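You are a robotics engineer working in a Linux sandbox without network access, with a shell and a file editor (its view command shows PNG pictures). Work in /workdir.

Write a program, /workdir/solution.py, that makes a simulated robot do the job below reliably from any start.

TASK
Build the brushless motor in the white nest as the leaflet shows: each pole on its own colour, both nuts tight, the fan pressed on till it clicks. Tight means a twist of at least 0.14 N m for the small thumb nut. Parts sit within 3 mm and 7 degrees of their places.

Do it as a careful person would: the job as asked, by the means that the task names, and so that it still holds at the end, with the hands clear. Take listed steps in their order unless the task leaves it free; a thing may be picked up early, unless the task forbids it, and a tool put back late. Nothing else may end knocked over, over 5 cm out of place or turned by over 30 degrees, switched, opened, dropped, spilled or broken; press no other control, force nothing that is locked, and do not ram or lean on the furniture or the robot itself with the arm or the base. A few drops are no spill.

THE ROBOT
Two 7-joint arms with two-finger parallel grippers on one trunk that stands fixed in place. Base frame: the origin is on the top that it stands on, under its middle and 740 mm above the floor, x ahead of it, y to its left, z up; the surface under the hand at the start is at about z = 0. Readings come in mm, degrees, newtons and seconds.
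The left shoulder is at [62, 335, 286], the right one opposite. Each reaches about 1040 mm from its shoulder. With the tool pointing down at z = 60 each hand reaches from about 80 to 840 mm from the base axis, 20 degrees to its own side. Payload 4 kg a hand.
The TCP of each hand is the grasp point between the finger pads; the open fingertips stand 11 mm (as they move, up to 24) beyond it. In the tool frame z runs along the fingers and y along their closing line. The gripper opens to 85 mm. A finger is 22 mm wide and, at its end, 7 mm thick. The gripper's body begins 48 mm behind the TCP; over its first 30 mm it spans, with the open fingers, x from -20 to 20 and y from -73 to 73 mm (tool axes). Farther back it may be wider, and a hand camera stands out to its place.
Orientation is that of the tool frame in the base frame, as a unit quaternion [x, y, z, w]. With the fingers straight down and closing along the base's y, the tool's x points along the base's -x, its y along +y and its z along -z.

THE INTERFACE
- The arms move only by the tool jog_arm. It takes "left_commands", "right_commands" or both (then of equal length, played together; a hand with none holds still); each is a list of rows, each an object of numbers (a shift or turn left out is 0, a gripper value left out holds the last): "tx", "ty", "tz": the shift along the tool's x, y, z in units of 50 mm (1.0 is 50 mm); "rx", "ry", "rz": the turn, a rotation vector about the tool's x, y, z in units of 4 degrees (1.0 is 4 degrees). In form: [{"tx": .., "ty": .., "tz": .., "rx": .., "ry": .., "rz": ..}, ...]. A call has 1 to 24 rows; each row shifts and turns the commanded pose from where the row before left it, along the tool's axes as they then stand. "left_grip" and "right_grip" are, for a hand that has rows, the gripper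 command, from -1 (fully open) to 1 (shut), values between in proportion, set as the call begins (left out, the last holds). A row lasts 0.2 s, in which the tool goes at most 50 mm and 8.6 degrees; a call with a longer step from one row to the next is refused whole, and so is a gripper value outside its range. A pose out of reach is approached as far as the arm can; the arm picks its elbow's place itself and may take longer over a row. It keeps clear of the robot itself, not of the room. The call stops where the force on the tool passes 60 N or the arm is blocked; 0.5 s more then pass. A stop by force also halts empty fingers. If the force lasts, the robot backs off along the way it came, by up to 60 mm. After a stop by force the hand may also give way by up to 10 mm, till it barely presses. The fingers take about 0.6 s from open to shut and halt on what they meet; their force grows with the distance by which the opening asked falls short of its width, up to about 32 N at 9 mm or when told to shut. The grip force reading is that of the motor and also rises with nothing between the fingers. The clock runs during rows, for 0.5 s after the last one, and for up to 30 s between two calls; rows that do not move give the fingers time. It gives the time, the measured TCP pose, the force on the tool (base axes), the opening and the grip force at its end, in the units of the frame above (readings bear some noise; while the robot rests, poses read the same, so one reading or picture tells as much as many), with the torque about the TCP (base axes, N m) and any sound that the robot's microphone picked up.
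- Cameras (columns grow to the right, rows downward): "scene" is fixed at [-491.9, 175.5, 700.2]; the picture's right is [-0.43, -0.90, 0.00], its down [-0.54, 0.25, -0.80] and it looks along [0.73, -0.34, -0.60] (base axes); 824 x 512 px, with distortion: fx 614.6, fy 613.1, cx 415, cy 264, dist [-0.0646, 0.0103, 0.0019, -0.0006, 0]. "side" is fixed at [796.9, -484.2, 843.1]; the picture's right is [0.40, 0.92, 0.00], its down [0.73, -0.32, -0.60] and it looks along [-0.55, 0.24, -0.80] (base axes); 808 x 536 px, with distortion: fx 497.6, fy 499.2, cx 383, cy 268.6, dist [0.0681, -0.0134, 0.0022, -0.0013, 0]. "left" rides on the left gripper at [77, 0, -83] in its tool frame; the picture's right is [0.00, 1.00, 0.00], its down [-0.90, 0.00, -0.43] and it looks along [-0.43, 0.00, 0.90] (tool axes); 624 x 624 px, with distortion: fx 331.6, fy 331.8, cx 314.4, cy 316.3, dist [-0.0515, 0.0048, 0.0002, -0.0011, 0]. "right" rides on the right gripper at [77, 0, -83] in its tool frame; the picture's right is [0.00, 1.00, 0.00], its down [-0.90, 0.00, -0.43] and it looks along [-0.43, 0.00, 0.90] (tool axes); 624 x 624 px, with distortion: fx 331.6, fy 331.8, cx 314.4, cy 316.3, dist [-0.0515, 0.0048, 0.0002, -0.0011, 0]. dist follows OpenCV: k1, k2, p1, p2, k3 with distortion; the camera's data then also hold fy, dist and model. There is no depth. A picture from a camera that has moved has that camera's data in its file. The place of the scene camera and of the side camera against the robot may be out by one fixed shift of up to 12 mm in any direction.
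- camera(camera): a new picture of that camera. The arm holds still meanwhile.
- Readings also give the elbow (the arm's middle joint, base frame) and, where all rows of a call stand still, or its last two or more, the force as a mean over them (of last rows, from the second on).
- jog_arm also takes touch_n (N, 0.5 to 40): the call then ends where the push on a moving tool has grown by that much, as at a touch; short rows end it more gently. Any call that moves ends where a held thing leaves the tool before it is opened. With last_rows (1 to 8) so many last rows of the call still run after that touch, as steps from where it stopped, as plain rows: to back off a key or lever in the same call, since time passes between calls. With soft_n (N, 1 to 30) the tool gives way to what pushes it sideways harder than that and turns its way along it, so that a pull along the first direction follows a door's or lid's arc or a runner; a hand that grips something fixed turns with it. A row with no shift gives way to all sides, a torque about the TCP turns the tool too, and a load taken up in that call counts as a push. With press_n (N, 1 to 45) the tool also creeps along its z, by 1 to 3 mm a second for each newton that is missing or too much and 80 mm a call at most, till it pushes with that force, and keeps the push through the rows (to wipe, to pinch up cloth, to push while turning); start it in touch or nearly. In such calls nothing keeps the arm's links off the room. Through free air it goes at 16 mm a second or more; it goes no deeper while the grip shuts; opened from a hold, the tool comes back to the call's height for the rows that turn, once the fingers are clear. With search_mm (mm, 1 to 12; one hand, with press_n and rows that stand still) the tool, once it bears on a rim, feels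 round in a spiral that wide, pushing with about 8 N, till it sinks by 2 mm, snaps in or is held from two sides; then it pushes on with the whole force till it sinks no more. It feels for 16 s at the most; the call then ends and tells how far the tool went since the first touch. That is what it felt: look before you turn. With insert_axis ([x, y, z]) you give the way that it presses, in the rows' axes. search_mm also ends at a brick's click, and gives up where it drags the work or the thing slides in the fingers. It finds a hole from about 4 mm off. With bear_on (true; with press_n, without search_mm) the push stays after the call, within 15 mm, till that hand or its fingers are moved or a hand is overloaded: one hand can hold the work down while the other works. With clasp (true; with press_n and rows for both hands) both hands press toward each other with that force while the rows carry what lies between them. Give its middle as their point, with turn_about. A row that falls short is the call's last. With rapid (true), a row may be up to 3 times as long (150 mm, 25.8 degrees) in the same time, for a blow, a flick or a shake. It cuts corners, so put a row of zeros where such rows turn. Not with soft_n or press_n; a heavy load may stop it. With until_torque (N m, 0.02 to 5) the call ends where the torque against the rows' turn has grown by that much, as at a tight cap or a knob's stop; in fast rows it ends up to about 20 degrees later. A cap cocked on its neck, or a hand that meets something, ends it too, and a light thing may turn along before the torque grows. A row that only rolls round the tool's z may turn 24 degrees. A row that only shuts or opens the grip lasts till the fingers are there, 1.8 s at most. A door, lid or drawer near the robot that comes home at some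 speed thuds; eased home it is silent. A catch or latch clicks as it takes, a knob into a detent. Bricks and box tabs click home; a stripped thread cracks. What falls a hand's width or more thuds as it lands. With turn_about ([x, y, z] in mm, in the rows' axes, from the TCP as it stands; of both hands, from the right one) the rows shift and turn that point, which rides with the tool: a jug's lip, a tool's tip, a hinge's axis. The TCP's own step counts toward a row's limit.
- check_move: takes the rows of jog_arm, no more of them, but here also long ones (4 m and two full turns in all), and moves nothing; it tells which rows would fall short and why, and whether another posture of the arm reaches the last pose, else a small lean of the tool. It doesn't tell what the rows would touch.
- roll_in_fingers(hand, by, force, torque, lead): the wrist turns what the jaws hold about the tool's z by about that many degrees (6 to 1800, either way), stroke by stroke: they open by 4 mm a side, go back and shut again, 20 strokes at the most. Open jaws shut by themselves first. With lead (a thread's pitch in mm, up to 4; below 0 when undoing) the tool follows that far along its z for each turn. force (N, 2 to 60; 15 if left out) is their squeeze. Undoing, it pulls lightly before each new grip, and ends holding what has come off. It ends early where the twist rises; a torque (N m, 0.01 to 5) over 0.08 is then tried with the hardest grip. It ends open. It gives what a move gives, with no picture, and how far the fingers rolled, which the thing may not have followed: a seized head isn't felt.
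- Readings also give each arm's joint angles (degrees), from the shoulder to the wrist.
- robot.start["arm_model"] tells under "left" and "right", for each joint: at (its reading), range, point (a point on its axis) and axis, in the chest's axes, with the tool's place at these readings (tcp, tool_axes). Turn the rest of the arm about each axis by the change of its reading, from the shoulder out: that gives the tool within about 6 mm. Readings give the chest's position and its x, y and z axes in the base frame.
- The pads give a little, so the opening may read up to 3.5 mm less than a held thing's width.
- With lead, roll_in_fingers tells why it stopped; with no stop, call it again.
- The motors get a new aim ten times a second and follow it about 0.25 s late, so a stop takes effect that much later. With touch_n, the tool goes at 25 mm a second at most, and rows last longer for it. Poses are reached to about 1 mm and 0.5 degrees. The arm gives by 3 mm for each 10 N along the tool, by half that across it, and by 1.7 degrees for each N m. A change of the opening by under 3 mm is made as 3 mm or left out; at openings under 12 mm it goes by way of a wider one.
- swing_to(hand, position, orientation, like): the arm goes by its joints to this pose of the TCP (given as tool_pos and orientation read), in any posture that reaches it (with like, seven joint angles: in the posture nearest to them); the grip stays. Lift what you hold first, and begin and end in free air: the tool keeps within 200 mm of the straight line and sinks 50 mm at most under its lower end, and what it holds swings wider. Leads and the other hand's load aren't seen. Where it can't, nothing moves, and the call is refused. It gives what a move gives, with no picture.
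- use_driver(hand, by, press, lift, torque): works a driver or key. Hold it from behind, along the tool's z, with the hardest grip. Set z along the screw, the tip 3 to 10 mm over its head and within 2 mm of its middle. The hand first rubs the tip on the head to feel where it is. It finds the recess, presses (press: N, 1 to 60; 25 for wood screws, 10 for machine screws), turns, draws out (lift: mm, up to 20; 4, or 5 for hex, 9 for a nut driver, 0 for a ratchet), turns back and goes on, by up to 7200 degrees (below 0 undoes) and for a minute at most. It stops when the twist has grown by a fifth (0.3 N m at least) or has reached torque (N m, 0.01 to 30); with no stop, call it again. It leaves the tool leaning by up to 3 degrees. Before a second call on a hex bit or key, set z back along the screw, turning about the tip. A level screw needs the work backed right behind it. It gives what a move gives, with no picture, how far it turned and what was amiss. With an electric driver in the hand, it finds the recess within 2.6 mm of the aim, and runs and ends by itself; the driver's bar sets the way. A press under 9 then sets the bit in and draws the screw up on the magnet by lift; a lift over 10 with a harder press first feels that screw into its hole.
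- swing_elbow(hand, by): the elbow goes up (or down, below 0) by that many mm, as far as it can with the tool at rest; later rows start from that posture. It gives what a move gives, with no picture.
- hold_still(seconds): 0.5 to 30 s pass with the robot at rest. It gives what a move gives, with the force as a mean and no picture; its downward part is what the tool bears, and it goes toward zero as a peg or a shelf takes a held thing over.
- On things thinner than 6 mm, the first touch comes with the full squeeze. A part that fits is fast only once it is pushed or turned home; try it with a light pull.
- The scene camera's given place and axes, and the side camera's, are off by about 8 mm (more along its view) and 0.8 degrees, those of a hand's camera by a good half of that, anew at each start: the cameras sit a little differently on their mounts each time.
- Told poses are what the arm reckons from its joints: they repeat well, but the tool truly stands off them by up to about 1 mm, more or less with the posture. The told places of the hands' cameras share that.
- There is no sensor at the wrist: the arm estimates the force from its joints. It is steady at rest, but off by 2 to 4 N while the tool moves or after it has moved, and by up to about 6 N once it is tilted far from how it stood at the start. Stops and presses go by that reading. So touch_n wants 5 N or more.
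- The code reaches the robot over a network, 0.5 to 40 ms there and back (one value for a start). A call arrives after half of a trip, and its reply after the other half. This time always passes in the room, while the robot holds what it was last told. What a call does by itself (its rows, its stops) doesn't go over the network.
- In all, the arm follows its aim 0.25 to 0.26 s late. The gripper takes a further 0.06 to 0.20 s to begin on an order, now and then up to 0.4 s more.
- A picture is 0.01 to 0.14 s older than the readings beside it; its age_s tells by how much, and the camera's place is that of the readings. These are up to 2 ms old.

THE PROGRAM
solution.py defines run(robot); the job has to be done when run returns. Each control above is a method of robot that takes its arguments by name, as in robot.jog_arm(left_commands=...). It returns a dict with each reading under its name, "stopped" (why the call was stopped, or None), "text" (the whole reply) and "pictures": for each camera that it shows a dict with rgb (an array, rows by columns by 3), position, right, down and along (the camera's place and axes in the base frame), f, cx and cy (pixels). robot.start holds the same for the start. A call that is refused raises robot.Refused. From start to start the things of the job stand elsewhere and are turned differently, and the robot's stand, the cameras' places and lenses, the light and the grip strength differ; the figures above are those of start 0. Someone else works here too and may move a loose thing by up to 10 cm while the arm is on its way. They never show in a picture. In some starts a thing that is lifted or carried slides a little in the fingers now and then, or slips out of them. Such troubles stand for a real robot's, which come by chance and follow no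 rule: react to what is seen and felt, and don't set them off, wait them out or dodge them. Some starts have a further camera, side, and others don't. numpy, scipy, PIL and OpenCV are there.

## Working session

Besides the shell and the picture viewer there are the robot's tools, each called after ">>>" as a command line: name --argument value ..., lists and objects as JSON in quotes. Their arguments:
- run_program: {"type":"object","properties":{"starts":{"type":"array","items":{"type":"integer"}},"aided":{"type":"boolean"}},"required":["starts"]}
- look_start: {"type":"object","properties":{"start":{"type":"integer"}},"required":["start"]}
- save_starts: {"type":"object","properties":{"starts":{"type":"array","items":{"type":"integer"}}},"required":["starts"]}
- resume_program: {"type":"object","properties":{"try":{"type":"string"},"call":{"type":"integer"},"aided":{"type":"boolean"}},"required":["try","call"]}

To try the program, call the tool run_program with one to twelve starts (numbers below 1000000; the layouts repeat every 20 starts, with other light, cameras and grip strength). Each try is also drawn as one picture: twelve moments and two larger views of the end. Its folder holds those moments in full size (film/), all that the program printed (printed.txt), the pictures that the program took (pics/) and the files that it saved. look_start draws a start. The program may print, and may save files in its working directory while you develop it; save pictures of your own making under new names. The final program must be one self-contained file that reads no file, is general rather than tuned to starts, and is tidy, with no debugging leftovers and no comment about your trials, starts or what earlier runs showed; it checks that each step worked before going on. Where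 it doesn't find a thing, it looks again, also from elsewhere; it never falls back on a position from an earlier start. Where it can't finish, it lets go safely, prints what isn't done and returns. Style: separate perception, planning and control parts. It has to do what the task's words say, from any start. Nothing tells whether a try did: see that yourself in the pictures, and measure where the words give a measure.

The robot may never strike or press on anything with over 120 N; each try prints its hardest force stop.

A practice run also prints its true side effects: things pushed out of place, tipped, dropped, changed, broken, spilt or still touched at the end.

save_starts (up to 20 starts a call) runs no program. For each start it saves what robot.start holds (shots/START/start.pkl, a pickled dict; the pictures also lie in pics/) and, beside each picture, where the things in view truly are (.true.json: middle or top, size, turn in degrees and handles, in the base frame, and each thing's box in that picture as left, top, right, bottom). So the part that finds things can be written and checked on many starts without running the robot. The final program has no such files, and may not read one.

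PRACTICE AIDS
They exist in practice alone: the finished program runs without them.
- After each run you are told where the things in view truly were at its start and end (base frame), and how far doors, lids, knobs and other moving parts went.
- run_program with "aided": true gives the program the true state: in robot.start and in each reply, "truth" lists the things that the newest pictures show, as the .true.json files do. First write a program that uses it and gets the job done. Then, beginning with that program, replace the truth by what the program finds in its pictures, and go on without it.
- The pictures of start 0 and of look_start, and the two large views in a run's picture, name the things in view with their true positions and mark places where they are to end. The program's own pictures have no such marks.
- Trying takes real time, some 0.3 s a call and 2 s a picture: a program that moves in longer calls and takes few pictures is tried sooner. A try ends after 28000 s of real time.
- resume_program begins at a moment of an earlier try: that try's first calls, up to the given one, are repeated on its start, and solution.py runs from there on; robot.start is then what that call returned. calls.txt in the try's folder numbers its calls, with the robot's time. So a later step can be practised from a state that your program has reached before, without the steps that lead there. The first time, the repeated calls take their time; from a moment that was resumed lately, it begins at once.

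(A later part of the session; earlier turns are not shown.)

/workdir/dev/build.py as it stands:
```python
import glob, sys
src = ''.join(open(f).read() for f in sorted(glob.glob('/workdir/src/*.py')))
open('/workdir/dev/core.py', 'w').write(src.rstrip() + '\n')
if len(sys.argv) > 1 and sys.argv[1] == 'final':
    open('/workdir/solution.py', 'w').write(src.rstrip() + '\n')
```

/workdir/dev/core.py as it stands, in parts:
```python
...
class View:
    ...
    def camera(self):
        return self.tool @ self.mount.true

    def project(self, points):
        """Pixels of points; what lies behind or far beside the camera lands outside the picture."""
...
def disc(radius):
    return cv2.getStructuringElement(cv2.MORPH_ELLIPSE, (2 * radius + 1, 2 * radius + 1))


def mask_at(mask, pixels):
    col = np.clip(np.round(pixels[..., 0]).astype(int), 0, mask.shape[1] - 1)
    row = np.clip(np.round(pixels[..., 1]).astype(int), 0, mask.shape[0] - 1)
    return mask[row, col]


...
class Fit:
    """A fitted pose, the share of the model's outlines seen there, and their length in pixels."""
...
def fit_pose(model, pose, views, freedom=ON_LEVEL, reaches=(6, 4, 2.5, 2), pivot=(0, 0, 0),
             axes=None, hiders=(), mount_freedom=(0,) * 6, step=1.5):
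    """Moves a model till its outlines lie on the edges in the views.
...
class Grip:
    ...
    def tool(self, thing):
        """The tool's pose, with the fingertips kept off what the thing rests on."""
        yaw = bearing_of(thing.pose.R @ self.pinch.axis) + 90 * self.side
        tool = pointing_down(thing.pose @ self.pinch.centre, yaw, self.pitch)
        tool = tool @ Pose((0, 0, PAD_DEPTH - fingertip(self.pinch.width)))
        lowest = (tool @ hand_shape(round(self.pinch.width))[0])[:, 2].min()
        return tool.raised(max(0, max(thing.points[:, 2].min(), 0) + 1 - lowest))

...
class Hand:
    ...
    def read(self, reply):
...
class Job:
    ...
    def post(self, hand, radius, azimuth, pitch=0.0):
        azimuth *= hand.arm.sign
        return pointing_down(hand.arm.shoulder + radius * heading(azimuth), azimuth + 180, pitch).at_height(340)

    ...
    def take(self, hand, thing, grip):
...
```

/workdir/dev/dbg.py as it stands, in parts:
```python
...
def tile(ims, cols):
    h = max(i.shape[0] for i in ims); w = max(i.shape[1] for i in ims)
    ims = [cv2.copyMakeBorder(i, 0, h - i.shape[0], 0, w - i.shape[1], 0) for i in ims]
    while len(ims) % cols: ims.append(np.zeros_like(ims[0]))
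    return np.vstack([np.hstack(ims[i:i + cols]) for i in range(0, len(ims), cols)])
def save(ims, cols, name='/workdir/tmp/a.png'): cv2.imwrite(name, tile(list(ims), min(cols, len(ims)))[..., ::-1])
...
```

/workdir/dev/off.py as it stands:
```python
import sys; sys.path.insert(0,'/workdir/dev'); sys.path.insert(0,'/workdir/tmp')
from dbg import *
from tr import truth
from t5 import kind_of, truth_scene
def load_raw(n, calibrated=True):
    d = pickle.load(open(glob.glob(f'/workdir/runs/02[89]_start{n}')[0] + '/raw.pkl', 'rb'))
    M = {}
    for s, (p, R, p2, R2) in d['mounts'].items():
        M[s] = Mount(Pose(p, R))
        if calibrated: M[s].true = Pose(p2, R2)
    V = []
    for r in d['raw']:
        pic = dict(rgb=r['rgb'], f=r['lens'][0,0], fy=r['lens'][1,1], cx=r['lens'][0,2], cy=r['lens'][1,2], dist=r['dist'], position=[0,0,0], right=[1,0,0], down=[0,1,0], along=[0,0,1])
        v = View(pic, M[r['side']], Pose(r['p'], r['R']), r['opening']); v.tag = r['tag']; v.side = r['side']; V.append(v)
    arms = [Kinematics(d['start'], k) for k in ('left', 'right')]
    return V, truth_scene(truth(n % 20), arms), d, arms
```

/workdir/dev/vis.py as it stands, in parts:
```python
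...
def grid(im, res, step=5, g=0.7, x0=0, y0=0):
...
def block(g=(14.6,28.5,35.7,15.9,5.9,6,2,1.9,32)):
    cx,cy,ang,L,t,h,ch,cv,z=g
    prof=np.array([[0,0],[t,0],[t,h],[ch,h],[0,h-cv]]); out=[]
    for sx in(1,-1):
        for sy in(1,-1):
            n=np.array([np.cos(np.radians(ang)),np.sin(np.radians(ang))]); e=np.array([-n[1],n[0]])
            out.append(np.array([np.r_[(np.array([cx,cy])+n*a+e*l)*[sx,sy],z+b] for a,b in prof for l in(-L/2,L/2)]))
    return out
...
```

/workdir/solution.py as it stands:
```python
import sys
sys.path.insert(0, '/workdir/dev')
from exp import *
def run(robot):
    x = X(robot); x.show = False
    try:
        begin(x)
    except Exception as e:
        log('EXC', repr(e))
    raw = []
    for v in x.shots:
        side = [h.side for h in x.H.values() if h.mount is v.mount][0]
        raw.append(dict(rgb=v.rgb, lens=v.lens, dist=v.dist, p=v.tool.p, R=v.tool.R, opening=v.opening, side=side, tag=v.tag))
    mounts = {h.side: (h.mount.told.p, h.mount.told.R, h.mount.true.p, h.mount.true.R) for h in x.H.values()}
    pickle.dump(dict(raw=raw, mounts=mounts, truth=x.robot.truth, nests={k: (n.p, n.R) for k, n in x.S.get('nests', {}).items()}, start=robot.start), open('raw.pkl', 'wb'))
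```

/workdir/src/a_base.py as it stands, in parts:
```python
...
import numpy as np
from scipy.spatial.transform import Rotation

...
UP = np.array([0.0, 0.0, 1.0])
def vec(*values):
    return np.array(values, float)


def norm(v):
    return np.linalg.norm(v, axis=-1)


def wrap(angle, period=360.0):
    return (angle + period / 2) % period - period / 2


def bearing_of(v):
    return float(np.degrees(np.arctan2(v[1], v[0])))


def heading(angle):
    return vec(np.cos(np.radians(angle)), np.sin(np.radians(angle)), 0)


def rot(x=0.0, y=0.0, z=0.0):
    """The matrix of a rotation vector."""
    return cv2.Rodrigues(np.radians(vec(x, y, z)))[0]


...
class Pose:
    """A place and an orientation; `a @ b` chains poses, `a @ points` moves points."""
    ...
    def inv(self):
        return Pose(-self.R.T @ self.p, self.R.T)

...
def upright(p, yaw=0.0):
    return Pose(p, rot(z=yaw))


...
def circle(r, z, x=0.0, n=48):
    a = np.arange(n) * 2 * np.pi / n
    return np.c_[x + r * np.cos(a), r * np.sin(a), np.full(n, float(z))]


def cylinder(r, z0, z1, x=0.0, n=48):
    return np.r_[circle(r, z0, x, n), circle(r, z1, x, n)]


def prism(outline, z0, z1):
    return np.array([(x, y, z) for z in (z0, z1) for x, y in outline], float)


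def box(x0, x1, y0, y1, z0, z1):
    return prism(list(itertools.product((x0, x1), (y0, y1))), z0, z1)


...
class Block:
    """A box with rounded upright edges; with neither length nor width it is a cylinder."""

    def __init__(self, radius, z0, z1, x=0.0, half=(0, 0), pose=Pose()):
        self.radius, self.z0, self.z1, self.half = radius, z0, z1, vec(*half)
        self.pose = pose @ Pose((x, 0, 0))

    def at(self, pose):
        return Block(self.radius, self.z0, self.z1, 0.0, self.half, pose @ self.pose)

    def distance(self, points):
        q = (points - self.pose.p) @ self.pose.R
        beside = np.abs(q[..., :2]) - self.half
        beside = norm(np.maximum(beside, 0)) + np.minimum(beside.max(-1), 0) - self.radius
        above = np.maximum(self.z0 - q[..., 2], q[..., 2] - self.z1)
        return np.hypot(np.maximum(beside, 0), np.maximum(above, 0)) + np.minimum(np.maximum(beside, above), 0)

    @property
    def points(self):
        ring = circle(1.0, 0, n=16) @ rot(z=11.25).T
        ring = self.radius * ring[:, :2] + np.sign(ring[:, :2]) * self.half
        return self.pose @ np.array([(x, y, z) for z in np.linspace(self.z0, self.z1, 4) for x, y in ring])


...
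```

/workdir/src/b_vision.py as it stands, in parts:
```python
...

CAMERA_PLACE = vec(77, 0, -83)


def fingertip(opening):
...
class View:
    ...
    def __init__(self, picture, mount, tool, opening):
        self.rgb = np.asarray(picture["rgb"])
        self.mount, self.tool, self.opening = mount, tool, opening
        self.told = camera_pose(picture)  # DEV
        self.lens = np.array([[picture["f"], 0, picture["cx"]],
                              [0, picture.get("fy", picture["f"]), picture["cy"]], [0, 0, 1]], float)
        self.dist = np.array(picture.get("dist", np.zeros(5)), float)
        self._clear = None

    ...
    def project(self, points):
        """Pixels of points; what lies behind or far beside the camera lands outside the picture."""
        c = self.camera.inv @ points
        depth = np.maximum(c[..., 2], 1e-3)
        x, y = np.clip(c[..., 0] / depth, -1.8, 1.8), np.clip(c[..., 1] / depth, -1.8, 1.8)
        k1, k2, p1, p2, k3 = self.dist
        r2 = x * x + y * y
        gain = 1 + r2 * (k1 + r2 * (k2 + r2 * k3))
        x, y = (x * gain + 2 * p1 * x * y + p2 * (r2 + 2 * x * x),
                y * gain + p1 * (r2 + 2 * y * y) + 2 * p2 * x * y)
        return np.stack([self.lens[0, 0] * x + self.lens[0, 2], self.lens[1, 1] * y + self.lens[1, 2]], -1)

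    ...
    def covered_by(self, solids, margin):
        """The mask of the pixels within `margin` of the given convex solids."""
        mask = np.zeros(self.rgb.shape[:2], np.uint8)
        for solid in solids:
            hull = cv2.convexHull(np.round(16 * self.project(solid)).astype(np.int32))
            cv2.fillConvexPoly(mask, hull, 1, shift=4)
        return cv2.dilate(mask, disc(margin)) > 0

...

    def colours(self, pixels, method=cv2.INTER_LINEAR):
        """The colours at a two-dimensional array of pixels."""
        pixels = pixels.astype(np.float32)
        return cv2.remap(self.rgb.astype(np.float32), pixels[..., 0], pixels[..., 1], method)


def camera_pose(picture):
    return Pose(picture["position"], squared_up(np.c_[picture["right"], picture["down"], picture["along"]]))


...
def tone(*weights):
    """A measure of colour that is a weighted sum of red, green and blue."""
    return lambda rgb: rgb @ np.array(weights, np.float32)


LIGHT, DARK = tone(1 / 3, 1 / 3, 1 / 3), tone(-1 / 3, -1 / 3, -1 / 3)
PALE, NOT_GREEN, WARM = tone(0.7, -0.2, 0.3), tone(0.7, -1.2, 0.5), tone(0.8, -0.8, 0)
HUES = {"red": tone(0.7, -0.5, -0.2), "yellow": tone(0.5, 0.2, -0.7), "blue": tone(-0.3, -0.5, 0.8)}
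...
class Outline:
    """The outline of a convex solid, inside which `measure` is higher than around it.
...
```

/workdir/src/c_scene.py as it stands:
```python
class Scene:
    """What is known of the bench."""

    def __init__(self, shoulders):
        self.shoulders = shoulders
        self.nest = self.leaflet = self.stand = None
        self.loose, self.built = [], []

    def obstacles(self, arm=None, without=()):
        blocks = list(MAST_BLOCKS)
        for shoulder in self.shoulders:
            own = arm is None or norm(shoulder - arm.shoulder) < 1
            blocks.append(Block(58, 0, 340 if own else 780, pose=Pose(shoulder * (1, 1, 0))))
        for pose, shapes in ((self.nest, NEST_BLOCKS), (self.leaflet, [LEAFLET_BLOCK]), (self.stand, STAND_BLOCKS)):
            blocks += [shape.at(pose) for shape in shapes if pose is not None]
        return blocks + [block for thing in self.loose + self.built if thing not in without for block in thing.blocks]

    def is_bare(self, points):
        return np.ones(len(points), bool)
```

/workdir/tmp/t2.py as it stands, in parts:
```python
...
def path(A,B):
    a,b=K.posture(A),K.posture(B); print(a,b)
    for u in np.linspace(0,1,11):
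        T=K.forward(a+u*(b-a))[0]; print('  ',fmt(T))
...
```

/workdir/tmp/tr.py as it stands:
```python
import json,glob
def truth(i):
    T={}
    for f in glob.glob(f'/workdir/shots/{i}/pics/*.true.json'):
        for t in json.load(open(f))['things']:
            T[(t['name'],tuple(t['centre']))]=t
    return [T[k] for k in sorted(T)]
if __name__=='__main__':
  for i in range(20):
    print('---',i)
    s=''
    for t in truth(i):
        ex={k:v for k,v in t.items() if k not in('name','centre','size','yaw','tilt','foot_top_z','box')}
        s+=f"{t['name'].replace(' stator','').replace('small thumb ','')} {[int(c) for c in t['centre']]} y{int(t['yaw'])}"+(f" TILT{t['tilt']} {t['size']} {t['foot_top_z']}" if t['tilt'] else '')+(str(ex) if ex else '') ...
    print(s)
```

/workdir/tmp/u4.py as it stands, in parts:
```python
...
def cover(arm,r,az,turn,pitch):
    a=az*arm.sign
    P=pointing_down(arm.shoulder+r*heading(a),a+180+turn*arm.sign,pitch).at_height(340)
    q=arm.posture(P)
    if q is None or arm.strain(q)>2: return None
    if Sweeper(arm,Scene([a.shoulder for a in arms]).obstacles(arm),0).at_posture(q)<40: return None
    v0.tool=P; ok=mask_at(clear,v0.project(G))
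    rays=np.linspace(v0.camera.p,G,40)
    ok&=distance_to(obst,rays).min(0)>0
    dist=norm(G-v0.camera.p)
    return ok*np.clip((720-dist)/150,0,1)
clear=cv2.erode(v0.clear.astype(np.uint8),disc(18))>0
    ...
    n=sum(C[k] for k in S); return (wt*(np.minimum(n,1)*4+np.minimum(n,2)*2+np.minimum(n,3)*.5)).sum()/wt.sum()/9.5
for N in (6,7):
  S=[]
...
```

```bash
cd /workdir
python3 - <<'E'
import re
p='src/a_base.py'; s=open(p).read()
s=s.replace('''    """A box with rounded upright edges; with neither length nor width it is a cylinder."""

    def __init__(self, radius, z0, z1, x=0.0, half=(0, 0), pose=Pose()):
        self.radius, self.z0, self.z1, self.half = radius, z0, z1, vec(*half)
        self.pose = pose @ Pose((x, 0, 0))

    def at(self, pose):
        return Block(self.radius, self.z0, self.z1, 0.0, self.half, pose @ self.pose)
''','''    """A box with rounded upright edges; with neither length nor width it is a cylinder.

    `paint` tells the colours that it shows, where they can be relied on.
    """

    def __init__(self, radius, z0, z1, x=0.0, half=(0, 0), pose=Pose(), paint=0):
        self.radius, self.z0, self.z1, self.half, self.paint = radius, z0, z1, vec(*half), paint
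        self.pose = pose @ Pose((x, 0, 0))

    def at(self, pose):
        return Block(self.radius, self.z0, self.z1, 0.0, self.half, pose @ self.pose, self.paint)
''')
open(p,'w').write(s)

p='src/b_vision.py'; s=open(p).read()
s=s.replace('''        self.told = camera_pose(picture)  # DEV
''','')
s=s.replace('''        depth = np.maximum(c[..., 2], 1e-3)
        x, y = np.clip(c[..., 0] / depth, -1.8, 1.8), np.clip(c[..., 1] / depth, -1.8, 1.8)
''','''        depth = np.maximum(c[..., 2], np.hypot(c[..., 0], c[..., 1]) / 3 + 1e-6)
        x, y = c[..., 0] / depth, c[..., 1] / depth
''')
s=s.replace("        r2 = x * x + y * y\n","        r2 = np.minimum(x * x + y * y, 2.5)\n")
s=s.replace('''CAMERA_PLACE = vec(77, 0, -83)
''','''CAMERA_PLACE = vec(77, 0, -83)
GREEN, BLACK, GREY, RED, COPPER, YELLOW, BLUE = (1 << bit for bit in range(7))
''')
s=s.replace('''    def colours(self, pixels, method=cv2.INTER_LINEAR):''','''    @functools.cached_property
    def paints(self):
        """The class of each pixel's colour."""
        hue, vividness, value = cv2.split(cv2.cvtColor(self.rgb.astype(np.float32) / 255, cv2.COLOR_RGB2HSV))
        return np.select([value < 0.21, vividness < 0.27, hue < 13, hue < 36, hue < 90, hue < 187, hue < 290],
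                         [BLACK, GREY, RED, COPPER, YELLOW, GREEN, BLUE], RED).astype(np.uint8)

    def colours(self, pixels, method=cv2.INTER_LINEAR):''')
open(p,'w').write(s)
E
cat > src/c_models.py <<'E'
# ======================================================================================
# Perception: what the parts look like. Each has its origin in the middle of its foot.
# ======================================================================================

NEST_TOP = 32.0
STUD_X = 36.0
POLE_RADIUS = 19.0          # from the motor's axis to the middle of a pole
PAINTS = {"red": RED, "yellow": YELLOW, "blue": BLUE}
ON_ITS_SIDE = rot(y=90)


class Pinch:
    """Where on a part the fingers may close: the pads' middle, their line and the width."""

    def __init__(self, centre, angle, width):
        self.centre, self.axis, self.width = vec(*centre), heading(angle), width


def all_round(z, width, x=0.0):
    return [Pinch((x, 0, z), angle, width) for angle in range(0, 180, 15)]


class Kind:
    """A kind of thing: the outlines that it shows, its rough shape, and where to grip it.

    It is fitted by one of its `holds`; `others` serve to move it about. It looks the same
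    when turned by `period`. Besides upright, it may come to rest as in `lying`.
    """

    def __init__(self, name, model, blocks, holds=(), others=(), count=1, period=15, lying=()):
        self.name, self.model, self.blocks, self.count, self.period = name, model, blocks, count, period
        self.holds, self.pinches = holds, [*holds, *others]
        self.points = np.concatenate([block.points for block in blocks])
        self.height = self.points[:, 2].max()
        self.stances = [self.resting(R) for R in (np.eye(3), *lying)]

    def resting(self, R):
        """The pose in which it rests on the level 0, turned by R, with its middle over the origin."""
        return Pose(R @ UP * (-self.height / 2, -self.height / 2, 0) - (self.points @ R.T)[:, 2].min() * UP, R)


class Thing:
    """A thing of some kind at some pose."""

    def __init__(self, kind, pose):
        self.kind, self.pose = kind, pose

    @property
    def blocks(self):
        return [block.at(self.pose) for block in self.kind.blocks]

    @property
    def points(self):
        return self.pose @ self.kind.points

    @property
    def solids(self):
        return [block.points for block in self.blocks]

    @property
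    def middle(self):
        return self.pose @ (0, 0, self.kind.height / 2)

    @property
    def stands(self):
        return self.pose.tilt < 6


def near_side(points, eye):
    return np.sum(points * (eye - points) * (1, 1, 0), 1) > 0


def nest_kind():
    outlines, blocks = [], []
    section = ((0, 0), (5.9, 0), (5.9, 6), (2, 6), (0, 4.1))
    for x, y in itertools.product((1, -1), repeat=2):
        pose = upright((28.5 * x, 14.6 * y, NEST_TOP), bearing_of(heading(54.3) * (x, y, 0)))
        outlines.append(Outline(pose @ [(out, end, z) for out, z in section for end in (-7.95, 7.95)], DARK))
        blocks.append(Block(0, 0, 6, 3, (3, 8), pose, BLACK))
    return Kind("nest", outlines, [*blocks, Block(47, 0, NEST_TOP, paint=GREY), Block(0, 0, 9, half=(59, 52), paint=GREY)],
                period=180)


def diamond(z0, z1):
    return np.r_[cylinder(28, z0, z1), cylinder(7, z0, z1, STUD_X), cylinder(7, z0, z1, -STUD_X)]


def diamond_blocks(height):
    return [Block(radius, 0, height, half=(half, 0), paint=GREY) for radius, half in ((28, 0), (18, 18), (7, STUD_X))]


def front_flange_kind():
    floor, rim = 8.2, 14.0

    def in_pocket(points, _):
        return np.abs(wrap(np.degrees(np.arctan2(points[:, 1], points[:, 0])), 60)) > 9

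    def mid_rib(points, _):
        return np.abs(norm(points[:, :2]) - 18) < 3.2

    posts = [Block(radius, z0, z1, x) for x in (STUD_X, -STUD_X) for radius, z0, z1 in ((5, 8, 57), (3, 57, 73))]
    hiders = [post.points for post in posts]
    outlines = [Outline(cylinder(12.8, floor, rim - 1), dull, in_pocket, hiders),
                Outline(circle(23.4, floor), vivid, lambda *seen: in_pocket(*seen) & ~near_side(*seen), hiders),
                Outline(circle(23.7, rim), vivid, lambda *seen: in_pocket(*seen) & near_side(*seen), hiders)]
    for angle in range(0, 360, 60):
        rib = np.r_[box(12, 24, -1.0, 1.0, floor, rim - 1), box(12, 24, -0.4, 0.4, rim, rim)]
        outlines.append(Outline(rib @ rot(z=angle).T, dull, mid_rib, hiders))
    blocks = [Block(24, 8, 10, paint=RED | YELLOW | BLUE), Block(13, 8, rim), *diamond_blocks(8), *posts]
    return Kind("front flange", outlines, blocks, [Pinch((0, 0, 7.2), 90, 56)],
                all_round(48, 9.5, STUD_X) + all_round(48, 9.5, -STUD_X), period=180)


def wedge(inner, outer, gap, z0, z1):
    """A piece of a pole, which fills a sixth of a ring; its x runs outwards."""
    end = np.radians(30) - np.arcsin(gap / outer)
    half = inner * np.tan(np.radians(30)) - gap / np.cos(np.radians(30))
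    arc = [(outer * np.cos(a), outer * np.sin(a)) for a in np.linspace(-end, end, 9)]
    return prism(arc + [(inner, half), (inner, -half)], z0, z1) - (POLE_RADIUS, 0, 0)


def pole_kind(colour):
    cap = wedge(13, 24.8, 0.35, 32, 36)
    foot = np.r_[wedge(13.5, 23.3, 1.4, 0, 6), wedge(13, 24.8, 0.35, 6, 7.6)]
    outlines = [Outline(cap, HUES[colour], lambda points, eye: near_side(points, eye) | (eye[2] > 32)),
                Outline(foot, HUES[colour], lambda points, eye: (near_side(points, eye) | (eye[2] < 7)) & (eye[2] < 2 * norm(eye[:2])))]
    blocks = [Block(4, z0, z1, half=(2, 8), paint=paint)
              for z0, z1, paint in ((32, 36, PAINTS[colour]), (0, 7, PAINTS[colour]), (7, 32, GREY | BLACK | COPPER))]
    return Kind(colour + " pole", outlines, blocks, [Pinch((0, 0, 32), 0, 12)],
                [Pinch((0, 0, 22), angle, 12) for angle in (0, -20, 20)] + [Pinch((2.6, 0, 22), 90, 24)],
                count=2, period=360, lying=[ON_ITS_SIDE @ rot(z=roll) for roll in (0, 180, 120, -120)])


BRASS = tone(1, 0, -0.3)
NEST = nest_kind()
FRONT_FLANGE = front_flange_kind()
POLES = {colour: pole_kind(colour) for colour in PAINTS}
ROTOR = Kind("rotor", [Outline(cylinder(11.4, 32, 55.5), DARK)],
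             [Block(11.5, 28, 56, paint=BLACK), Block(4.5, 0, 69), Block(3, 69, 100)], all_round(84, 6))
RING = Kind("connection ring", [Outline(cylinder(24, 3, 10.6), WARM), Outline(circle(7, 10.8), DARK)],
            [Block(24, 3, 11, paint=COPPER), Block(7, 0, 11.5)], all_round(10, 48), period=30)
HOUSING = Kind("housing", [Outline(cylinder(28, 0, 47.6), DARK)], [Block(28, 0, 48, paint=BLACK)], all_round(36, 56))
BEARING = Kind("bearing", [Outline(circle(9.2, 7), DARK), Outline(circle(5.4, 7), LIGHT)],
               [Block(11, 0, 7, paint=GREY | BLACK)], all_round(7.2, 22))
REAR_FLANGE = Kind("rear flange", [Outline(diamond(9, 9), PALE), Outline(circle(4.35, 9), DARK),
                                   *(Outline(circle(2.9, 9, x), DARK) for x in (STUD_X, -STUD_X))],
                   diamond_blocks(9), [Pinch((0, 0, 7.5), 90, 56)],
                   [Pinch((0, 0, 7.5), 90 + angle, 56) for angle in (-25, 25)], period=180)
NUT = Kind("thumb nut", [Outline(circle(9.5, 13), BRASS), Outline(circle(2.8, 13), DARK)],
           [Block(10, 3, 13, paint=YELLOW), Block(3, 0, 13.5)], all_round(9.5, 20), count=2)
FAN = Kind("fan", [Outline(cylinder(21.9, 0, 2), PALE, near_side)], [Block(22, 0, 8, paint=GREY), Block(21, 8, 15)], all_round(7.2, 44))
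KINDS = [FRONT_FLANGE, *POLES.values(), ROTOR, RING, HOUSING, BEARING, REAR_FLANGE, NUT, FAN]

STAND = Kind("stand", [], [Block(14, 0, 34)])
SLOPE = Pose(R=rot(y=-60))
LEAFLET = Kind("leaflet", [Outline(SLOPE @ box(0, 306, -210, 210, 0, 0), PALE)], [Block(0, -120, 0, 153, (153, 210), SLOPE)])
MAST_BLOCKS = [Block(46, 0, 46, -7), Block(36, 46, 92, -3), Block(8, 90, 117, -28, (73, 15)), Block(33, 88, 123, -78),
               Block(20, 0, 700, pose=Pose((0, 0, 100), rot(y=-14.5)))]


E
cat > tmp/u6.py <<'E'
import sys; sys.path.insert(0,'/workdir/dev')
from off import *
ims=[]
for n,k in ((71,7),(77,2)):
    V,sc,d,arms=load_raw(n)
    S=[v for v in V if v.tag=='survey']; v=S[k]
    lut=np.zeros((256,3),np.uint8)
    for b,c in ((GREEN,(0,140,0)),(BLACK,(0,0,0)),(GREY,(200,200,200)),(RED,(255,0,0)),(COPPER,(180,90,0)),(YELLOW,(255,255,0)),(BLUE,(0,0,255))): lut[b]=c
    im=lut[v.paints]
    hid=v.covered_by([b.points for b in MAST_BLOCKS],2)|~v.clear
    im[hid]=im[hid]//2+np.uint8([100,0,100])
    ims.append(im[::-1,::-1])
save(ims,2)
E
sed -i 's/(self.nest, NEST_BLOCKS), (self.leaflet, \[LEAFLET_BLOCK\]), (self.stand, STAND_BLOCKS)/(self.nest, NEST.blocks), (self.leaflet, LEAFLET.blocks), (self.stand, STAND.blocks)/' src/c_scene.py; python3 dev/build.py && python3 tmp/u6.py && echo ok
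```

```text
ok
```

```bash
cd /workdir && sed -i 's/^from scipy.spatial.transform import Rotation/from scipy import ndimage\nfrom scipy.spatial.transform import Rotation/' src/a_base.py && cat > src/c_search.py <<'E'
# ======================================================================================
# Perception: finding things on the bench
# ======================================================================================

CELL, LEVEL = 2.0, 4.0      # the grid over the bench: the width of a cell, the step in height
CORNER, GRID = vec(-330, -760), (21, 560, 760)


def cell_places(cells):
    return np.c_[CORNER + CELL * np.asarray(cells), np.zeros(len(cells))]


def grid_at(grid, points):
    return mask_at(grid.T, (points[..., :2] - CORNER) / CELL)


@functools.cache
def grid_places():
    return cell_places(np.argwhere(np.ones(GRID[1:]))).reshape(*GRID[1:], 3)


class Evidence:
    """The colours that some views show at each point of the grid."""

    def __init__(self, views, hiders):
        self.volumes = [self.cast(view, hiders) for view in views]
        self.seen = self.count(255)
        self.shares = {}

    @staticmethod
    def cast(view, hiders):
        paints = view.paints * (view.clear & ~view.covered_by(hiders, 2))
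        to_camera = view.camera.inv
        near = norm(grid_places() - view.camera.p * (1, 1, 0)) < 1.4 * view.camera.p[2]
        levels = []
        for level in range(GRID[0]):
            plane = np.c_[CELL * to_camera.R[:, 1::-1], to_camera @ (*CORNER, level * LEVEL)]
            maps = cv2.initUndistortRectifyMap(view.lens, view.dist, np.linalg.inv(plane), np.eye(3), GRID[:0:-1], cv2.CV_32FC1)
            levels.append(cv2.remap(paints, *maps, cv2.INTER_NEAREST) * near)
        return np.array(levels)

    def count(self, paint):
        return sum((volume & paint > 0).view(np.uint8) for volume in self.volumes)

    def share(self, paint):
        """For each point, the share of the views that show one of these colours there."""
        if paint not in self.shares:
            self.shares[paint] = ((self.count(paint) + np.float32(0.1)) / (self.seen + np.float32(0.25))).astype(np.float16)
        return self.shares[paint]


@functools.cache
def patches_of(kind, stance):
    """How a thing looks from above: (paint, whether it shows or is absent, points), surest point first."""
    thing = Thing(kind, stance)
    reach = norm(thing.points[:, :2]).max() + 8
    points = np.moveaxis(np.mgrid[-reach:reach:1.5, -reach:reach:1.5, 0.5:thing.points[:, 2].max():1], 0, -1)
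    tops = np.array([np.max((block.distance(points) < 0) * (points[..., 2] + 0.5), -1) for block in thing.blocks])
    outside, nearest = ndimage.distance_transform_edt(tops.max(0) == 0, 1.5, return_indices=True)
    paints = np.array([block.paint for block in thing.blocks])[tops.argmax(0)][tuple(nearest)]
    points = np.dstack([points[:, :, 0, :2], tops.max(0)[tuple(nearest)]])
    patches = []
    for paint in dict.fromkeys(block.paint for block in thing.blocks if block.paint):
        depth = ndimage.distance_transform_edt((paints == paint) & (outside == 0), 1.5)
        around = (paints == paint) & (3.5 < outside) & (outside < 7)
        for shows, area in ((True, depth > min(2, depth.max() - 0.1)), (False, around)):
            order = np.argsort(-depth[area], kind="stable")
            if len(order) > 3:
                patches.append((paint, shows, points[area][order[::len(order) // 40 + 1]]))
    return patches


def match_colours(evidence, kind, stance, allowed, floor):
    """The few places where the colours best fit a thing in this stance, as (score, pose)."""
    patches = patches_of(kind, stance)
    period = kind.period if stance is kind.stances[0] else 360
    reach = norm(Thing(kind, stance).points[:, :2]).max()
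    yaws = np.arange(0, period, np.degrees(3.5 / reach))
    offsets = [np.round(np.array([points @ rot(z=yaw).T for yaw in yaws]) / (CELL, CELL, LEVEL)).astype(int)
               for _, _, points in patches]
    first = offsets[0][:, 0]
    levels = np.minimum(floor + first[0, 2], GRID[0] - 1)
    anchors = np.argwhere(allowed & (np.take_along_axis(evidence.share(patches[0][0]), levels[None], 0)[0] > 0.4))
    cells = (anchors[:, None] - first[:, :2]).reshape(-1, 2)
    turns, scores = np.tile(np.arange(len(yaws)), len(anchors)), np.ones(len(cells))
    for (paint, shows, _), offset in zip(patches, offsets):
        dx, dy, dz = np.moveaxis(offset, -1, 0).astype(np.int32)
        places = np.ravel_multi_index((floor[tuple(cells.T)], *cells.T), GRID)
        share = evidence.share(paint).take(places[:, None] + ((dz * GRID[1] + dx) * GRID[2] + dy)[turns], mode="clip")
        share = share.mean(1, np.float32) if shows else 1 - share.mean(1, np.float32)
        cells, turns, scores = (values[share > 0.35] for values in (cells, turns, scores * share ** (2 / len(patches))))
    found = []
    while len(cells) and len(found) < kind.count + 3:
        k = scores.argmax()
        place = cell_places(cells[[k]])[0] + LEVEL * floor[tuple(cells[k])] * UP
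        found.append((float(scores[k]), upright(place, yaws[turns[k]]) @ stance))
        apart = CELL * norm(cells - cells[k]) > reach
        cells, turns, scores = cells[apart], turns[apart], scores[apart]
    return found


def look_alikes(thing):
    """The poses in which a thing has about the same rough shape as in its present one."""
    kind, axis = thing.kind, thing.pose.R[:, 2]
    place = thing.middle * (1, 1, 0) + thing.points[:, 2].min() * UP
    if abs(axis[2]) > 0.7:
        return [upright(place, thing.pose.yaw + turn) @ stance for stance in kind.stances if abs(stance.R[2, 2]) > 0.7
                for turn in range(0, max(kind.period, 180), 180)]
    return [upright(place, bearing_of(axis) + turn) @ stance for stance in kind.stances if abs(stance.R[2, 2]) < 0.7
            for turn in (0, 180)]


def fit_thing(thing, views, hiders, reaches, rise):
    """The best fit among a thing's look-alikes; `rise` tells how far its height may be off."""
    middle = (0, 0, thing.kind.height / 2)
    views = [view for view in views if mask_at(view.clear, view.project(thing.middle))]
    fits = [fit_pose(thing.kind.model, pose, views, (6, 6, rise, 0, 0, 15), reaches, middle, hiders=hiders)
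            for pose in look_alikes(thing) if views]
    return max(fits, key=lambda fit: fit.score, default=Fit(thing.pose, 0.0, 0.0))


def bench_area():
    area = np.zeros(GRID[1:], bool)
    area[50:-50, 50:-50] = True
    return area


def find_nest(views):
    """The nest's pose, from the one view that shows it best; None where none does."""
    best = (0.3, None)
    for view in views:
        evidence = Evidence([view], [block.points for block in MAST_BLOCKS])
        for score, pose in match_colours(evidence, NEST, NEST.stances[0], bench_area(), np.zeros(GRID[1:], int))[:1]:
            fit = fit_pose(NEST.model, pose, [view], reaches=(4, 3, 2, 2))
            best = max(best, (score * fit.score, fit.pose), key=lambda found: found[0])
    return best[1]


def find_leaflet(views, evidence, nest):
    """The leaflet's pose, from the long edge that the big pale patch on the mat turns to the nest."""
    covered = (evidence.count(GREEN)[0] == 0) & (evidence.count(GREY)[0] > 0) | (evidence.seen[0] == 0)
    covered = cv2.morphologyEx(covered.astype(np.uint8), cv2.MORPH_CLOSE, disc(4))
    covered = cv2.morphologyEx(covered, cv2.MORPH_OPEN, disc(34))
    fits = []
    for contour in cv2.findContours(covered, cv2.RETR_LIST, cv2.CHAIN_APPROX_SIMPLE)[0]:
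        corners = cell_places(cv2.approxPolyDP(contour, 8, True)[:, 0, ::-1])
        for a, b in zip(corners, np.roll(corners, 1, 0)):
            across = np.cross(b - a, UP)
            if 250 < norm(across) < 450 and norm((a + b) / 2 - nest.p) < 450:
                pose = upright((a + b) / 2, bearing_of(across * np.sign(across @ (a - nest.p))))
                fits.append(fit_pose(LEAFLET.model, pose, views, (20, 30, 0, 0, 0, 5), (20, 12, 8, 6), step=5))
    return max(fits, key=lambda fit: fit.score).pose if fits else None
E
cat > tmp/u7.py <<'E'
import sys,time; sys.path.insert(0,'/workdir/dev')
from off import *
for n in range(60,80):
  V,sc,d,arms=load_raw(n,False)
  S=[v for v in V if v.tag=='survey']; t0=time.time()
  nest=find_nest(S); t1=time.time()
  ev=Evidence(S,[b.points for b in MAST_BLOCKS]); t2=time.time()
  L=find_leaflet(S,ev,nest); t3=time.time()
  print(n,nest.p-sc.nest.p,round(wrap(nest.yaw-sc.nest.yaw,180),1),L and (L.p-sc.leaflet.p,round(wrap(L.yaw-sc.leaflet.yaw),1)),f'{t1-t0:.1f} {t2-t1:.1f} {t3-t2:.1f}')
E
python3 dev/build.py && python3 tmp/u7.py
```

```text
60 [-2.9  -0.27  0.  ] 0.6 (array([-1.48,  5.05,  0.  ]), 0.2) 2.2 0.3 0.1
61 [ 3.85 -5.1   0.  ] -0.2 (array([-3.8 , -1.15,  0.  ]), -0.2) 1.7 0.3 0.1
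62 [-5.29  0.63  0.  ] 0.2 (array([-2.83, -0.4 ,  0.  ]), -0.2) 1.3 0.3 0.1
63 [-0.96  2.09  0.  ] -0.2 (array([ 0.21, -1.34,  0.  ]), 0.6) 1.1 0.2 0.1
64 [-3.55 -1.15  0.  ] 0.1 (array([-1.71, -0.86,  0.  ]), -0.9) 1.2 0.2 0.1
65 [1.3  6.99 0.  ] 0.6 (array([-2.93,  5.55,  0.  ]), 0.4) 1.3 0.2 0.1
66 [2.1 0.5 0. ] -0.2 (array([ 0.9 , -4.13,  0.  ]), 0.4) 1.2 0.2 0.1
67 [-5.11  2.43  0.  ] -0.1 (array([-3.86, -0.76,  0.  ]), -0.3) 1.1 0.2 0.1
68 [-3.49  3.23  0.  ] 0.3 (array([-1.74,  2.05,  0.  ]), -0.1) 1.1 0.2 0.1
69 [-6.76  3.78  0.  ] -0.1 (array([2.27, 4.72, 0.  ]), -1.2) 1.1 0.3 0.1
70 [-0.22  3.64  0.  ] -0.2 (array([-0.48,  2.73,  0.  ]), -0.0) 1.3 0.3 0.1
71 [ 1.18 -0.73  0.  ] -0.3 (array([-3.5 ,  2.48,  0.  ]), -0.8) 1.1 0.3 0.1
72 [ 1.94 -2.37  0.  ] -0.6 (array([ 1.21, -1.64,  0.  ]), -0.7) 1.4 0.2 0.1
73 [-1.25 -3.91  0.  ] -0.4 (array([0.06, 1.35, 0.  ]), -0.1) 1.1 0.2 0.1
74 [ 5.07 -5.71  0.  ] -0.2 (array([-1.54,  1.83,  0.  ]), -0.8) 1.0 0.2 0.1
75 [-0.66 -1.27  0.  ] -0.7 (array([ 0.39, -5.82,  0.  ]), 0.3) 1.1 0.2 0.1
76 [-2.13  3.23  0.  ] -0.7 (array([-6.1 ,  1.11,  0.  ]), -0.5) 2.2 0.2 0.1
77 [ 0.16 -0.9   0.  ] -0.3 (array([-4.92, -1.73,  0.  ]), -0.2) 1.1 0.2 0.1
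78 [-6.16 -5.08  0.  ] -0.1 (array([ 4.23, -8.14,  0.  ]), 1.7) 1.7 0.3 0.1
79 [-1.98 -1.48  0.  ] 0.3 (array([ 5.95, -2.14,  0.  ]), 1.3) 1.1 0.3 0.1
```

```bash
cd /workdir && cat > tmp/u8.py <<'E'
import sys,time,collections; sys.path.insert(0,'/workdir/dev')
from off import *
T=collections.defaultdict(list); F=collections.defaultdict(list); E=collections.defaultdict(list)
for n in range(60,80):
  V,sc,d,arms=load_raw(n)
  S=[v for v in V if v.tag=='survey']; t0=time.time()
  hid=[b.points for b in MAST_BLOCKS]+Thing(LEAFLET,sc.leaflet).solids
  ev=Evidence(S,hid)
  bare=ev.count(GREEN)[0]>0
  lab,k=ndimage.label(ndimage.binary_opening(bare,iterations=3)); big=lab==np.bincount(lab.ravel())[1:].argmax()+1
  table=cv2.fillConvexPoly(np.zeros(big.shape,np.uint8),cv2.convexHull(cv2.findNonZero(big.view(np.uint8))),1)>0
  table&=bench_area()
  floor=np.zeros(GRID[1:],int); miss=''
  for kind in KINDS:
    got=set()
    for st in kind.stances[:2]:
      for s,pose in match_colours(ev,kind,st,table,floor):
        th=Thing(kind,pose); f=fit_thing(th,S,hid,(5,3,2,2),5); th.pose=f.pose
        m=[t for t in sc.loose if t.kind is kind and t.stands==th.stands and norm((t.middle-th.middle)[:2])<8]
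        key=kind.name.split()[-1] if 'pole' in kind.name else kind.name; key+='' if st is kind.stances[0] else ' lying'
        if m:
            got.add(m[0]); T[key].append((s,f.score,n)); E[key].append([*(th.middle-m[0].middle),wrap(th.pose.yaw-m[0].pose.yaw,kind.period)])
            if not th.stands: print(n,'lying',th.middle,m[0].middle,th.pose.R[:,2],th.pose.R[2,0],round(s,2),round(f.score,2))
        else: F[key].append((s,f.score,n,*th.middle[:2]))
    miss+=''.join(f' {t.kind.name}{t.pose.p[:2].astype(int)}' for t in sc.loose if t.kind is kind and t not in got)
  if miss or n==60: print(n,f'{time.time()-t0:.1f}s missed',miss)
for k in T:
    t=np.array(T[k]); f=np.array(F[k]).reshape(-1,5); e=np.abs(E[k])
    print(f'{k:16s} true {len(t)} s',np.percentile(t[:,0],[0,10,50]),'e',np.percentile(t[:,1],[0,10,50]),'min prod',(t[:,0]*t[:,1]).min().round(2),'err',e.max(0).round(1),'| false',len(f),f[np.argsort(-f[:,0]*f[:,1])[:2]].round(2).tolist())
E
python3 tmp/u8.py
```

```text
60 5.4s missed  red pole[ 402 -506] red pole[ 679 -254] yellow pole[ 583 -247] blue pole[ 337 -424] blue pole[ 549 -323]
61 5.1s missed  red pole[214 -55] red pole[ 377 -349] yellow pole[306  70] yellow pole[ 414 -173] blue pole[ 420 -462] blue pole[ 423 -128]
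62 5.9s missed  yellow pole[ 334 -342] yellow pole[423  58] blue pole[386 -36] blue pole[ 461 -113]
63 lying [ 255.96 -160.5     8.33] [ 256. -161.    8.] [-0.97 -0.26  0.  ] -1.0 0.8 0.63
63 4.2s missed  red pole[ 232 -250] yellow pole[167 -21] yellow pole[492 -17] blue pole[ 304 -342] blue pole[ 466 -104]
64 lying [ 244.21 -134.75    7.13] [ 244. -134.    6.] [-0.98  0.19  0.  ] -1.0 0.74 0.59
64 5.8s missed  yellow pole[415 -16] yellow pole[ 485 -185] blue pole[138  52] blue pole[ 426 -153]
65 4.4s missed  red pole[44 74] red pole[ 357 -182] yellow pole[  62 -128] blue pole[149 133] blue pole[ 214 -233]
66 5.3s missed  red pole[ 398 -255] yellow pole[400 -12] yellow pole[ 505 -277] blue pole[ 175 -141]
67 4.5s missed  red pole[122  74] red pole[ 265 -379] yellow pole[380 -46] yellow pole[441 106] blue pole[155 -57] blue pole[442  65]
68 5.0s missed  red pole[ 262 -256] red pole[287 150] yellow pole[ 116 -232] yellow pole[ 382 -269] blue pole[ 121 -105] blue pole[ 172 -191]
69 4.1s missed  red pole[ 227 -133] red pole[ 389 -110] yellow pole[ 179 -203] yellow pole[ 368 -309] blue pole[383 -53] blue pole[436 -49] thumb nut[ 199 -362]
70 5.1s missed  red pole[ 430 -246] red pole[ 526 -181] yellow pole[233 -96] yellow pole[252 121] blue pole[148   3] blue pole[ 185 -360]
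71 lying [257.63 -32.61   7.89] [257. -32.   6.] [0.19 0.98 0.  ] -1.0 0.78 0.55
71 5.0s missed  red pole[428  -7] yellow pole[407  48] yellow pole[451 206] blue pole[133  35] blue pole[464  40] housing[171 333]
72 3.7s missed  red pole[ 400 -429] red pole[ 462 -319] yellow pole[  67 -228] yellow pole[ 241 -351] blue pole[169 -26] blue pole[ 345 -123]
73 lying [296.95 -52.49   5.22] [297. -52.   6.] [0.97 0.25 0.  ] -1.0 0.74 0.8
73 7.6s missed  yellow pole[107  56] yellow pole[139   9] blue pole[  35 -155]
74 lying [ 246.67 -109.66    6.95] [ 247. -109.    6.] [-0.99 -0.11  0.  ] 1.0 0.76 0.45
74 6.1s missed  red pole[ 313 -338] red pole[ 439 -225] yellow pole[420  32] blue pole[ 277 -284] blue pole[ 404 -129]
75 5.6s missed  red pole[328 -57] red pole[ 374 -162] yellow pole[225 141] blue pole[164 -72] blue pole[ 468 -230] rotor[345 125]
76 6.4s missed  red pole[ 117 -230] yellow pole[ -60 -149] yellow pole[ 240 -133] blue pole[  23 -218] blue pole[144 132]
77 lying [285.48  16.38   7.24] [285.  16.   6.] [0.79 0.61 0.  ] 1.0 0.68 0.84
77 8.3s missed  red pole[ 94 -77] red pole[160 146] yellow pole[ 422 -169] blue pole[ 196 -300] blue pole[381  28]
78 5.9s missed  red pole[436 -91] yellow pole[467 -57] blue pole[172 -77]
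79 9.1s missed  red pole[136 -36] red pole[193  12] yellow pole[ 414 -277] yellow pole[475 120] blue pole[226 -34] blue pole[392  91]
front flange     true 20 s [0.6  0.64 0.69] e [0.51 0.59 0.75] min prod 0.31 err [2.7 2.3 3.5 1. ] | false 41 [[0.24, 0.35, 62.0, 642.08, 159.84], [0.37, 0.22, 72.0, 677.73, -663.39]]
pole             true 23 s [0.27 0.28 0.46] e [0.27 0.36 0.71] min prod 0.09 err [  6.6   7.2   3.6 178.8] | false 159 [[0.58, 0.34, 75.0, 680.32, 631.77], [0.56, 0.31, 75.0, 685.7, 643.77]]
rotor            true 19 s [0.42 0.56 0.67] e [0.46 0.58 0.71] min prod 0.3 err [2.  1.5 2.9 7.4] | false 61 [[0.54, 0.92, 75.0, 59.79, 460.25], [0.48, 0.73, 76.0, 17.88, -266.3]]
connection ring  true 20 s [0.67 0.68 0.75] e [0.37 0.56 0.74] min prod 0.29 err [ 3.1  0.9  3.2 13.7] | false 53 [[0.42, 0.16, 75.0, 192.87, 366.02], [0.43, 0.13, 61.0, 317.67, 265.33]]
housing          true 19 s [0.61 0.65 0.7 ] e [0.56 0.66 0.81] min prod 0.37 err [1.3 1.3 2.9 7.5] | false 61 [[0.6, 0.2, 75.0, 592.49, 637.11], [0.5, 0.2, 66.0, 678.33, 608.38]]
bearing          true 20 s [0.87 0.88 0.92] e [0.55 0.6  0.77] min prod 0.48 err [2.2 1.2 2.7 6.8] | false 60 [[0.73, 0.59, 67.0, 270.14, 153.05], [0.77, 0.54, 76.0, 275.11, 154.0]]
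rear flange      true 20 s [0.78 0.85 0.88] e [0.48 0.66 0.8 ] min prod 0.42 err [2.2 2.8 4.4 0.9] | false 60 [[0.65, 0.75, 69.0, 315.87, 349.59], [0.59, 0.81, 78.0, 124.93, 66.96]]
thumb nut        true 39 s [0.66 0.81 0.9 ] e [0.45 0.6  0.77] min prod 0.39 err [2.  2.6 3.1 7. ] | false 61 [[0.66, 0.48, 76.0, 287.23, 140.72], [0.61, 0.5, 63.0, 194.05, 204.51]]
fan              true 20 s [0.61 0.64 0.71] e [0.66 0.71 0.86] min prod 0.43 err [2.3 4.  7.5 6.9] | false 60 [[0.5, 0.58, 76.0, 370.59, -350.0], [0.57, 0.47, 78.0, 128.59, 57.32]]
pole lying       true 6 s [0.68 0.71 0.75] e [0.45 0.5  0.61] min prod 0.34 err [  0.6   0.7   1.9 179.2] | false 294 [[0.67, 0.67, 65.0, 198.11, 489.59], [0.66, 0.58, 65.0, 195.76, 493.1]]
```

```bash
cd /workdir && sed -i 's/(True, depth > min(2, depth.max() - 0.1))/(True, depth > np.clip(depth.max() - 0.1, 0, 2))/' src/c_search.py && sed -i 's/  hid=\[b.points for b in MAST_BLOCKS\]/  hid=[b.points for b in MAST_BLOCKS+[Block(50,0,340,pose=Pose(a.shoulder*(1,1,0))) for a in arms]]/; s/^  table&=bench_area()/  table\&=bench_area()\&((sc.leaflet.inv@grid_places())[...,0]<60)/; /if not th.stands: print/d' tmp/u8.py && python3 dev/build.py && python3 tmp/u8.py
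```

```text
60 4.9s missed 
69 5.8s missed  rear flange[ 558 -313] thumb nut[ 199 -362]
71 6.8s missed  housing[171 333]
front flange     true 20 s [0.6  0.64 0.69] e [0.51 0.59 0.75] min prod 0.31 err [2.7 2.3 3.5 1. ] | false 33 [[0.24, 0.22, 77.0, 286.39, 16.98], [0.34, 0.15, 70.0, 166.98, -660.41]]
pole             true 215 s [0.33 0.37 0.82] e [0.18 0.37 0.67] min prod 0.06 err [  7.    7.1   4.3 179.9] | false 74 [[0.61, 0.43, 75.0, 683.99, 652.88], [0.68, 0.34, 75.0, 680.22, 630.86]]
rotor            true 20 s [0.42 0.54 0.66] e [0.46 0.57 0.71] min prod 0.29 err [2.  2.  2.9 7.4] | false 60 [[0.67, 0.25, 73.0, 562.88, 597.07], [0.56, 0.3, 61.0, 656.93, 347.27]]
connection ring  true 20 s [0.67 0.68 0.75] e [0.37 0.56 0.74] min prod 0.29 err [ 3.1  0.9  3.2 13.7] | false 53 [[0.42, 0.16, 75.0, 192.87, 366.02], [0.43, 0.13, 61.0, 317.67, 265.33]]
housing          true 19 s [0.61 0.65 0.7 ] e [0.56 0.66 0.81] min prod 0.37 err [1.3 1.3 2.9 7.5] | false 60 [[0.6, 0.2, 75.0, 592.49, 637.11], [0.42, 0.22, 61.0, 672.24, 506.0]]
bearing          true 20 s [0.87 0.88 0.92] e [0.55 0.6  0.77] min prod 0.48 err [2.2 1.2 2.7 6.8] | false 60 [[0.73, 0.59, 67.0, 270.14, 153.05], [0.77, 0.54, 76.0, 275.11, 154.0]]
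rear flange      true 19 s [0.78 0.85 0.88] e [0.48 0.65 0.78] min prod 0.42 err [2.2 2.8 4.4 0.9] | false 61 [[0.65, 0.75, 69.0, 315.87, 349.59], [0.59, 0.81, 78.0, 124.93, 66.96]]
thumb nut        true 39 s [0.66 0.81 0.9 ] e [0.45 0.6  0.77] min prod 0.39 err [2.  2.6 3.1 7. ] | false 61 [[0.66, 0.48, 76.0, 287.23, 140.72], [0.61, 0.5, 63.0, 194.05, 204.51]]
fan              true 20 s [0.61 0.64 0.71] e [0.66 0.71 0.86] min prod 0.43 err [2.3 4.  7.5 6.9] | false 60 [[0.57, 0.47, 78.0, 128.59, 57.32], [0.53, 0.5, 65.0, 204.46, 496.87]]
pole lying       true 6 s [0.68 0.71 0.75] e [0.45 0.5  0.61] min prod 0.34 err [  0.6   0.7   1.9 179.2] | false 294 [[0.67, 0.67, 65.0, 198.11, 489.59], [0.66, 0.58, 65.0, 195.76, 493.1]]
```

```bash
cd /workdir && cat > tmp/u9.py <<'E'
import sys; sys.path.insert(0,'/workdir/dev')
from off import *
for n in (61,67,72):
  V,sc,d,arms=load_raw(n)
  S=[v for v in V if v.tag=='survey' or v.tool.p[2]>200]
  xs,ys=np.meshgrid(np.arange(-280,-60,.5),np.arange(-80,80,.5),indexing='ij')
  N=upright(sc.nest.p,90)
  P=N@np.dstack([xs,ys,np.full(xs.shape,4.)])
  g=np.nanmedian([np.where(mask_at(v.clear,v.project(P)),NOT_GREEN(v.colours(v.project(P))),np.nan) for v in S],0)
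  m=g>(np.nanpercentile(g,10)+np.nanpercentile(g,90))/2
  lab,k=ndimage.label(m); m=lab==np.bincount(lab.ravel())[1:].argmax()+1
  i=np.nonzero(m.sum(1)>60)[0]; j=np.nonzero(m.sum(0)>100)[0]
  print(xs[i[[0,-1]],0],ys[0,j[[0,-1]]])
E
python3 tmp/u9.py 2>&1 | grep -v -i warn; sed -i 's/np.clip((720-dist)\/150,0,1)/np.clip((720-dist)\/270,0,1)/; s/^wt=.*/wt=np.where((G[:,0]<20)|(np.abs(G[:,1])>520),0.25,np.where((G[:,0]>90)\&(G[:,0]<520)\&(np.abs(G[:,1])<420),1.0001,.6))/; s/for N in (6,7)/for N in (7,)/; s/wt==1/wt>.5/g' tmp/u4.py; python3 tmp/u4.py
```

```text
[-272. -107.] [-75.   34.5]
[-271.5 -106.5] [-74.5  34. ]
[-272. -107.] [-74.5  33.5]
265
[(200, 80, 60, 10), (260, 20, -90, 10), (200, 0, 90, 10), (260, 0, 60, 10), (420, -40, 0, 10), (200, -60, -60, 10), (200, -120, -90, 10)] 0.9945727186183764 0 5 0 2220
[]
```

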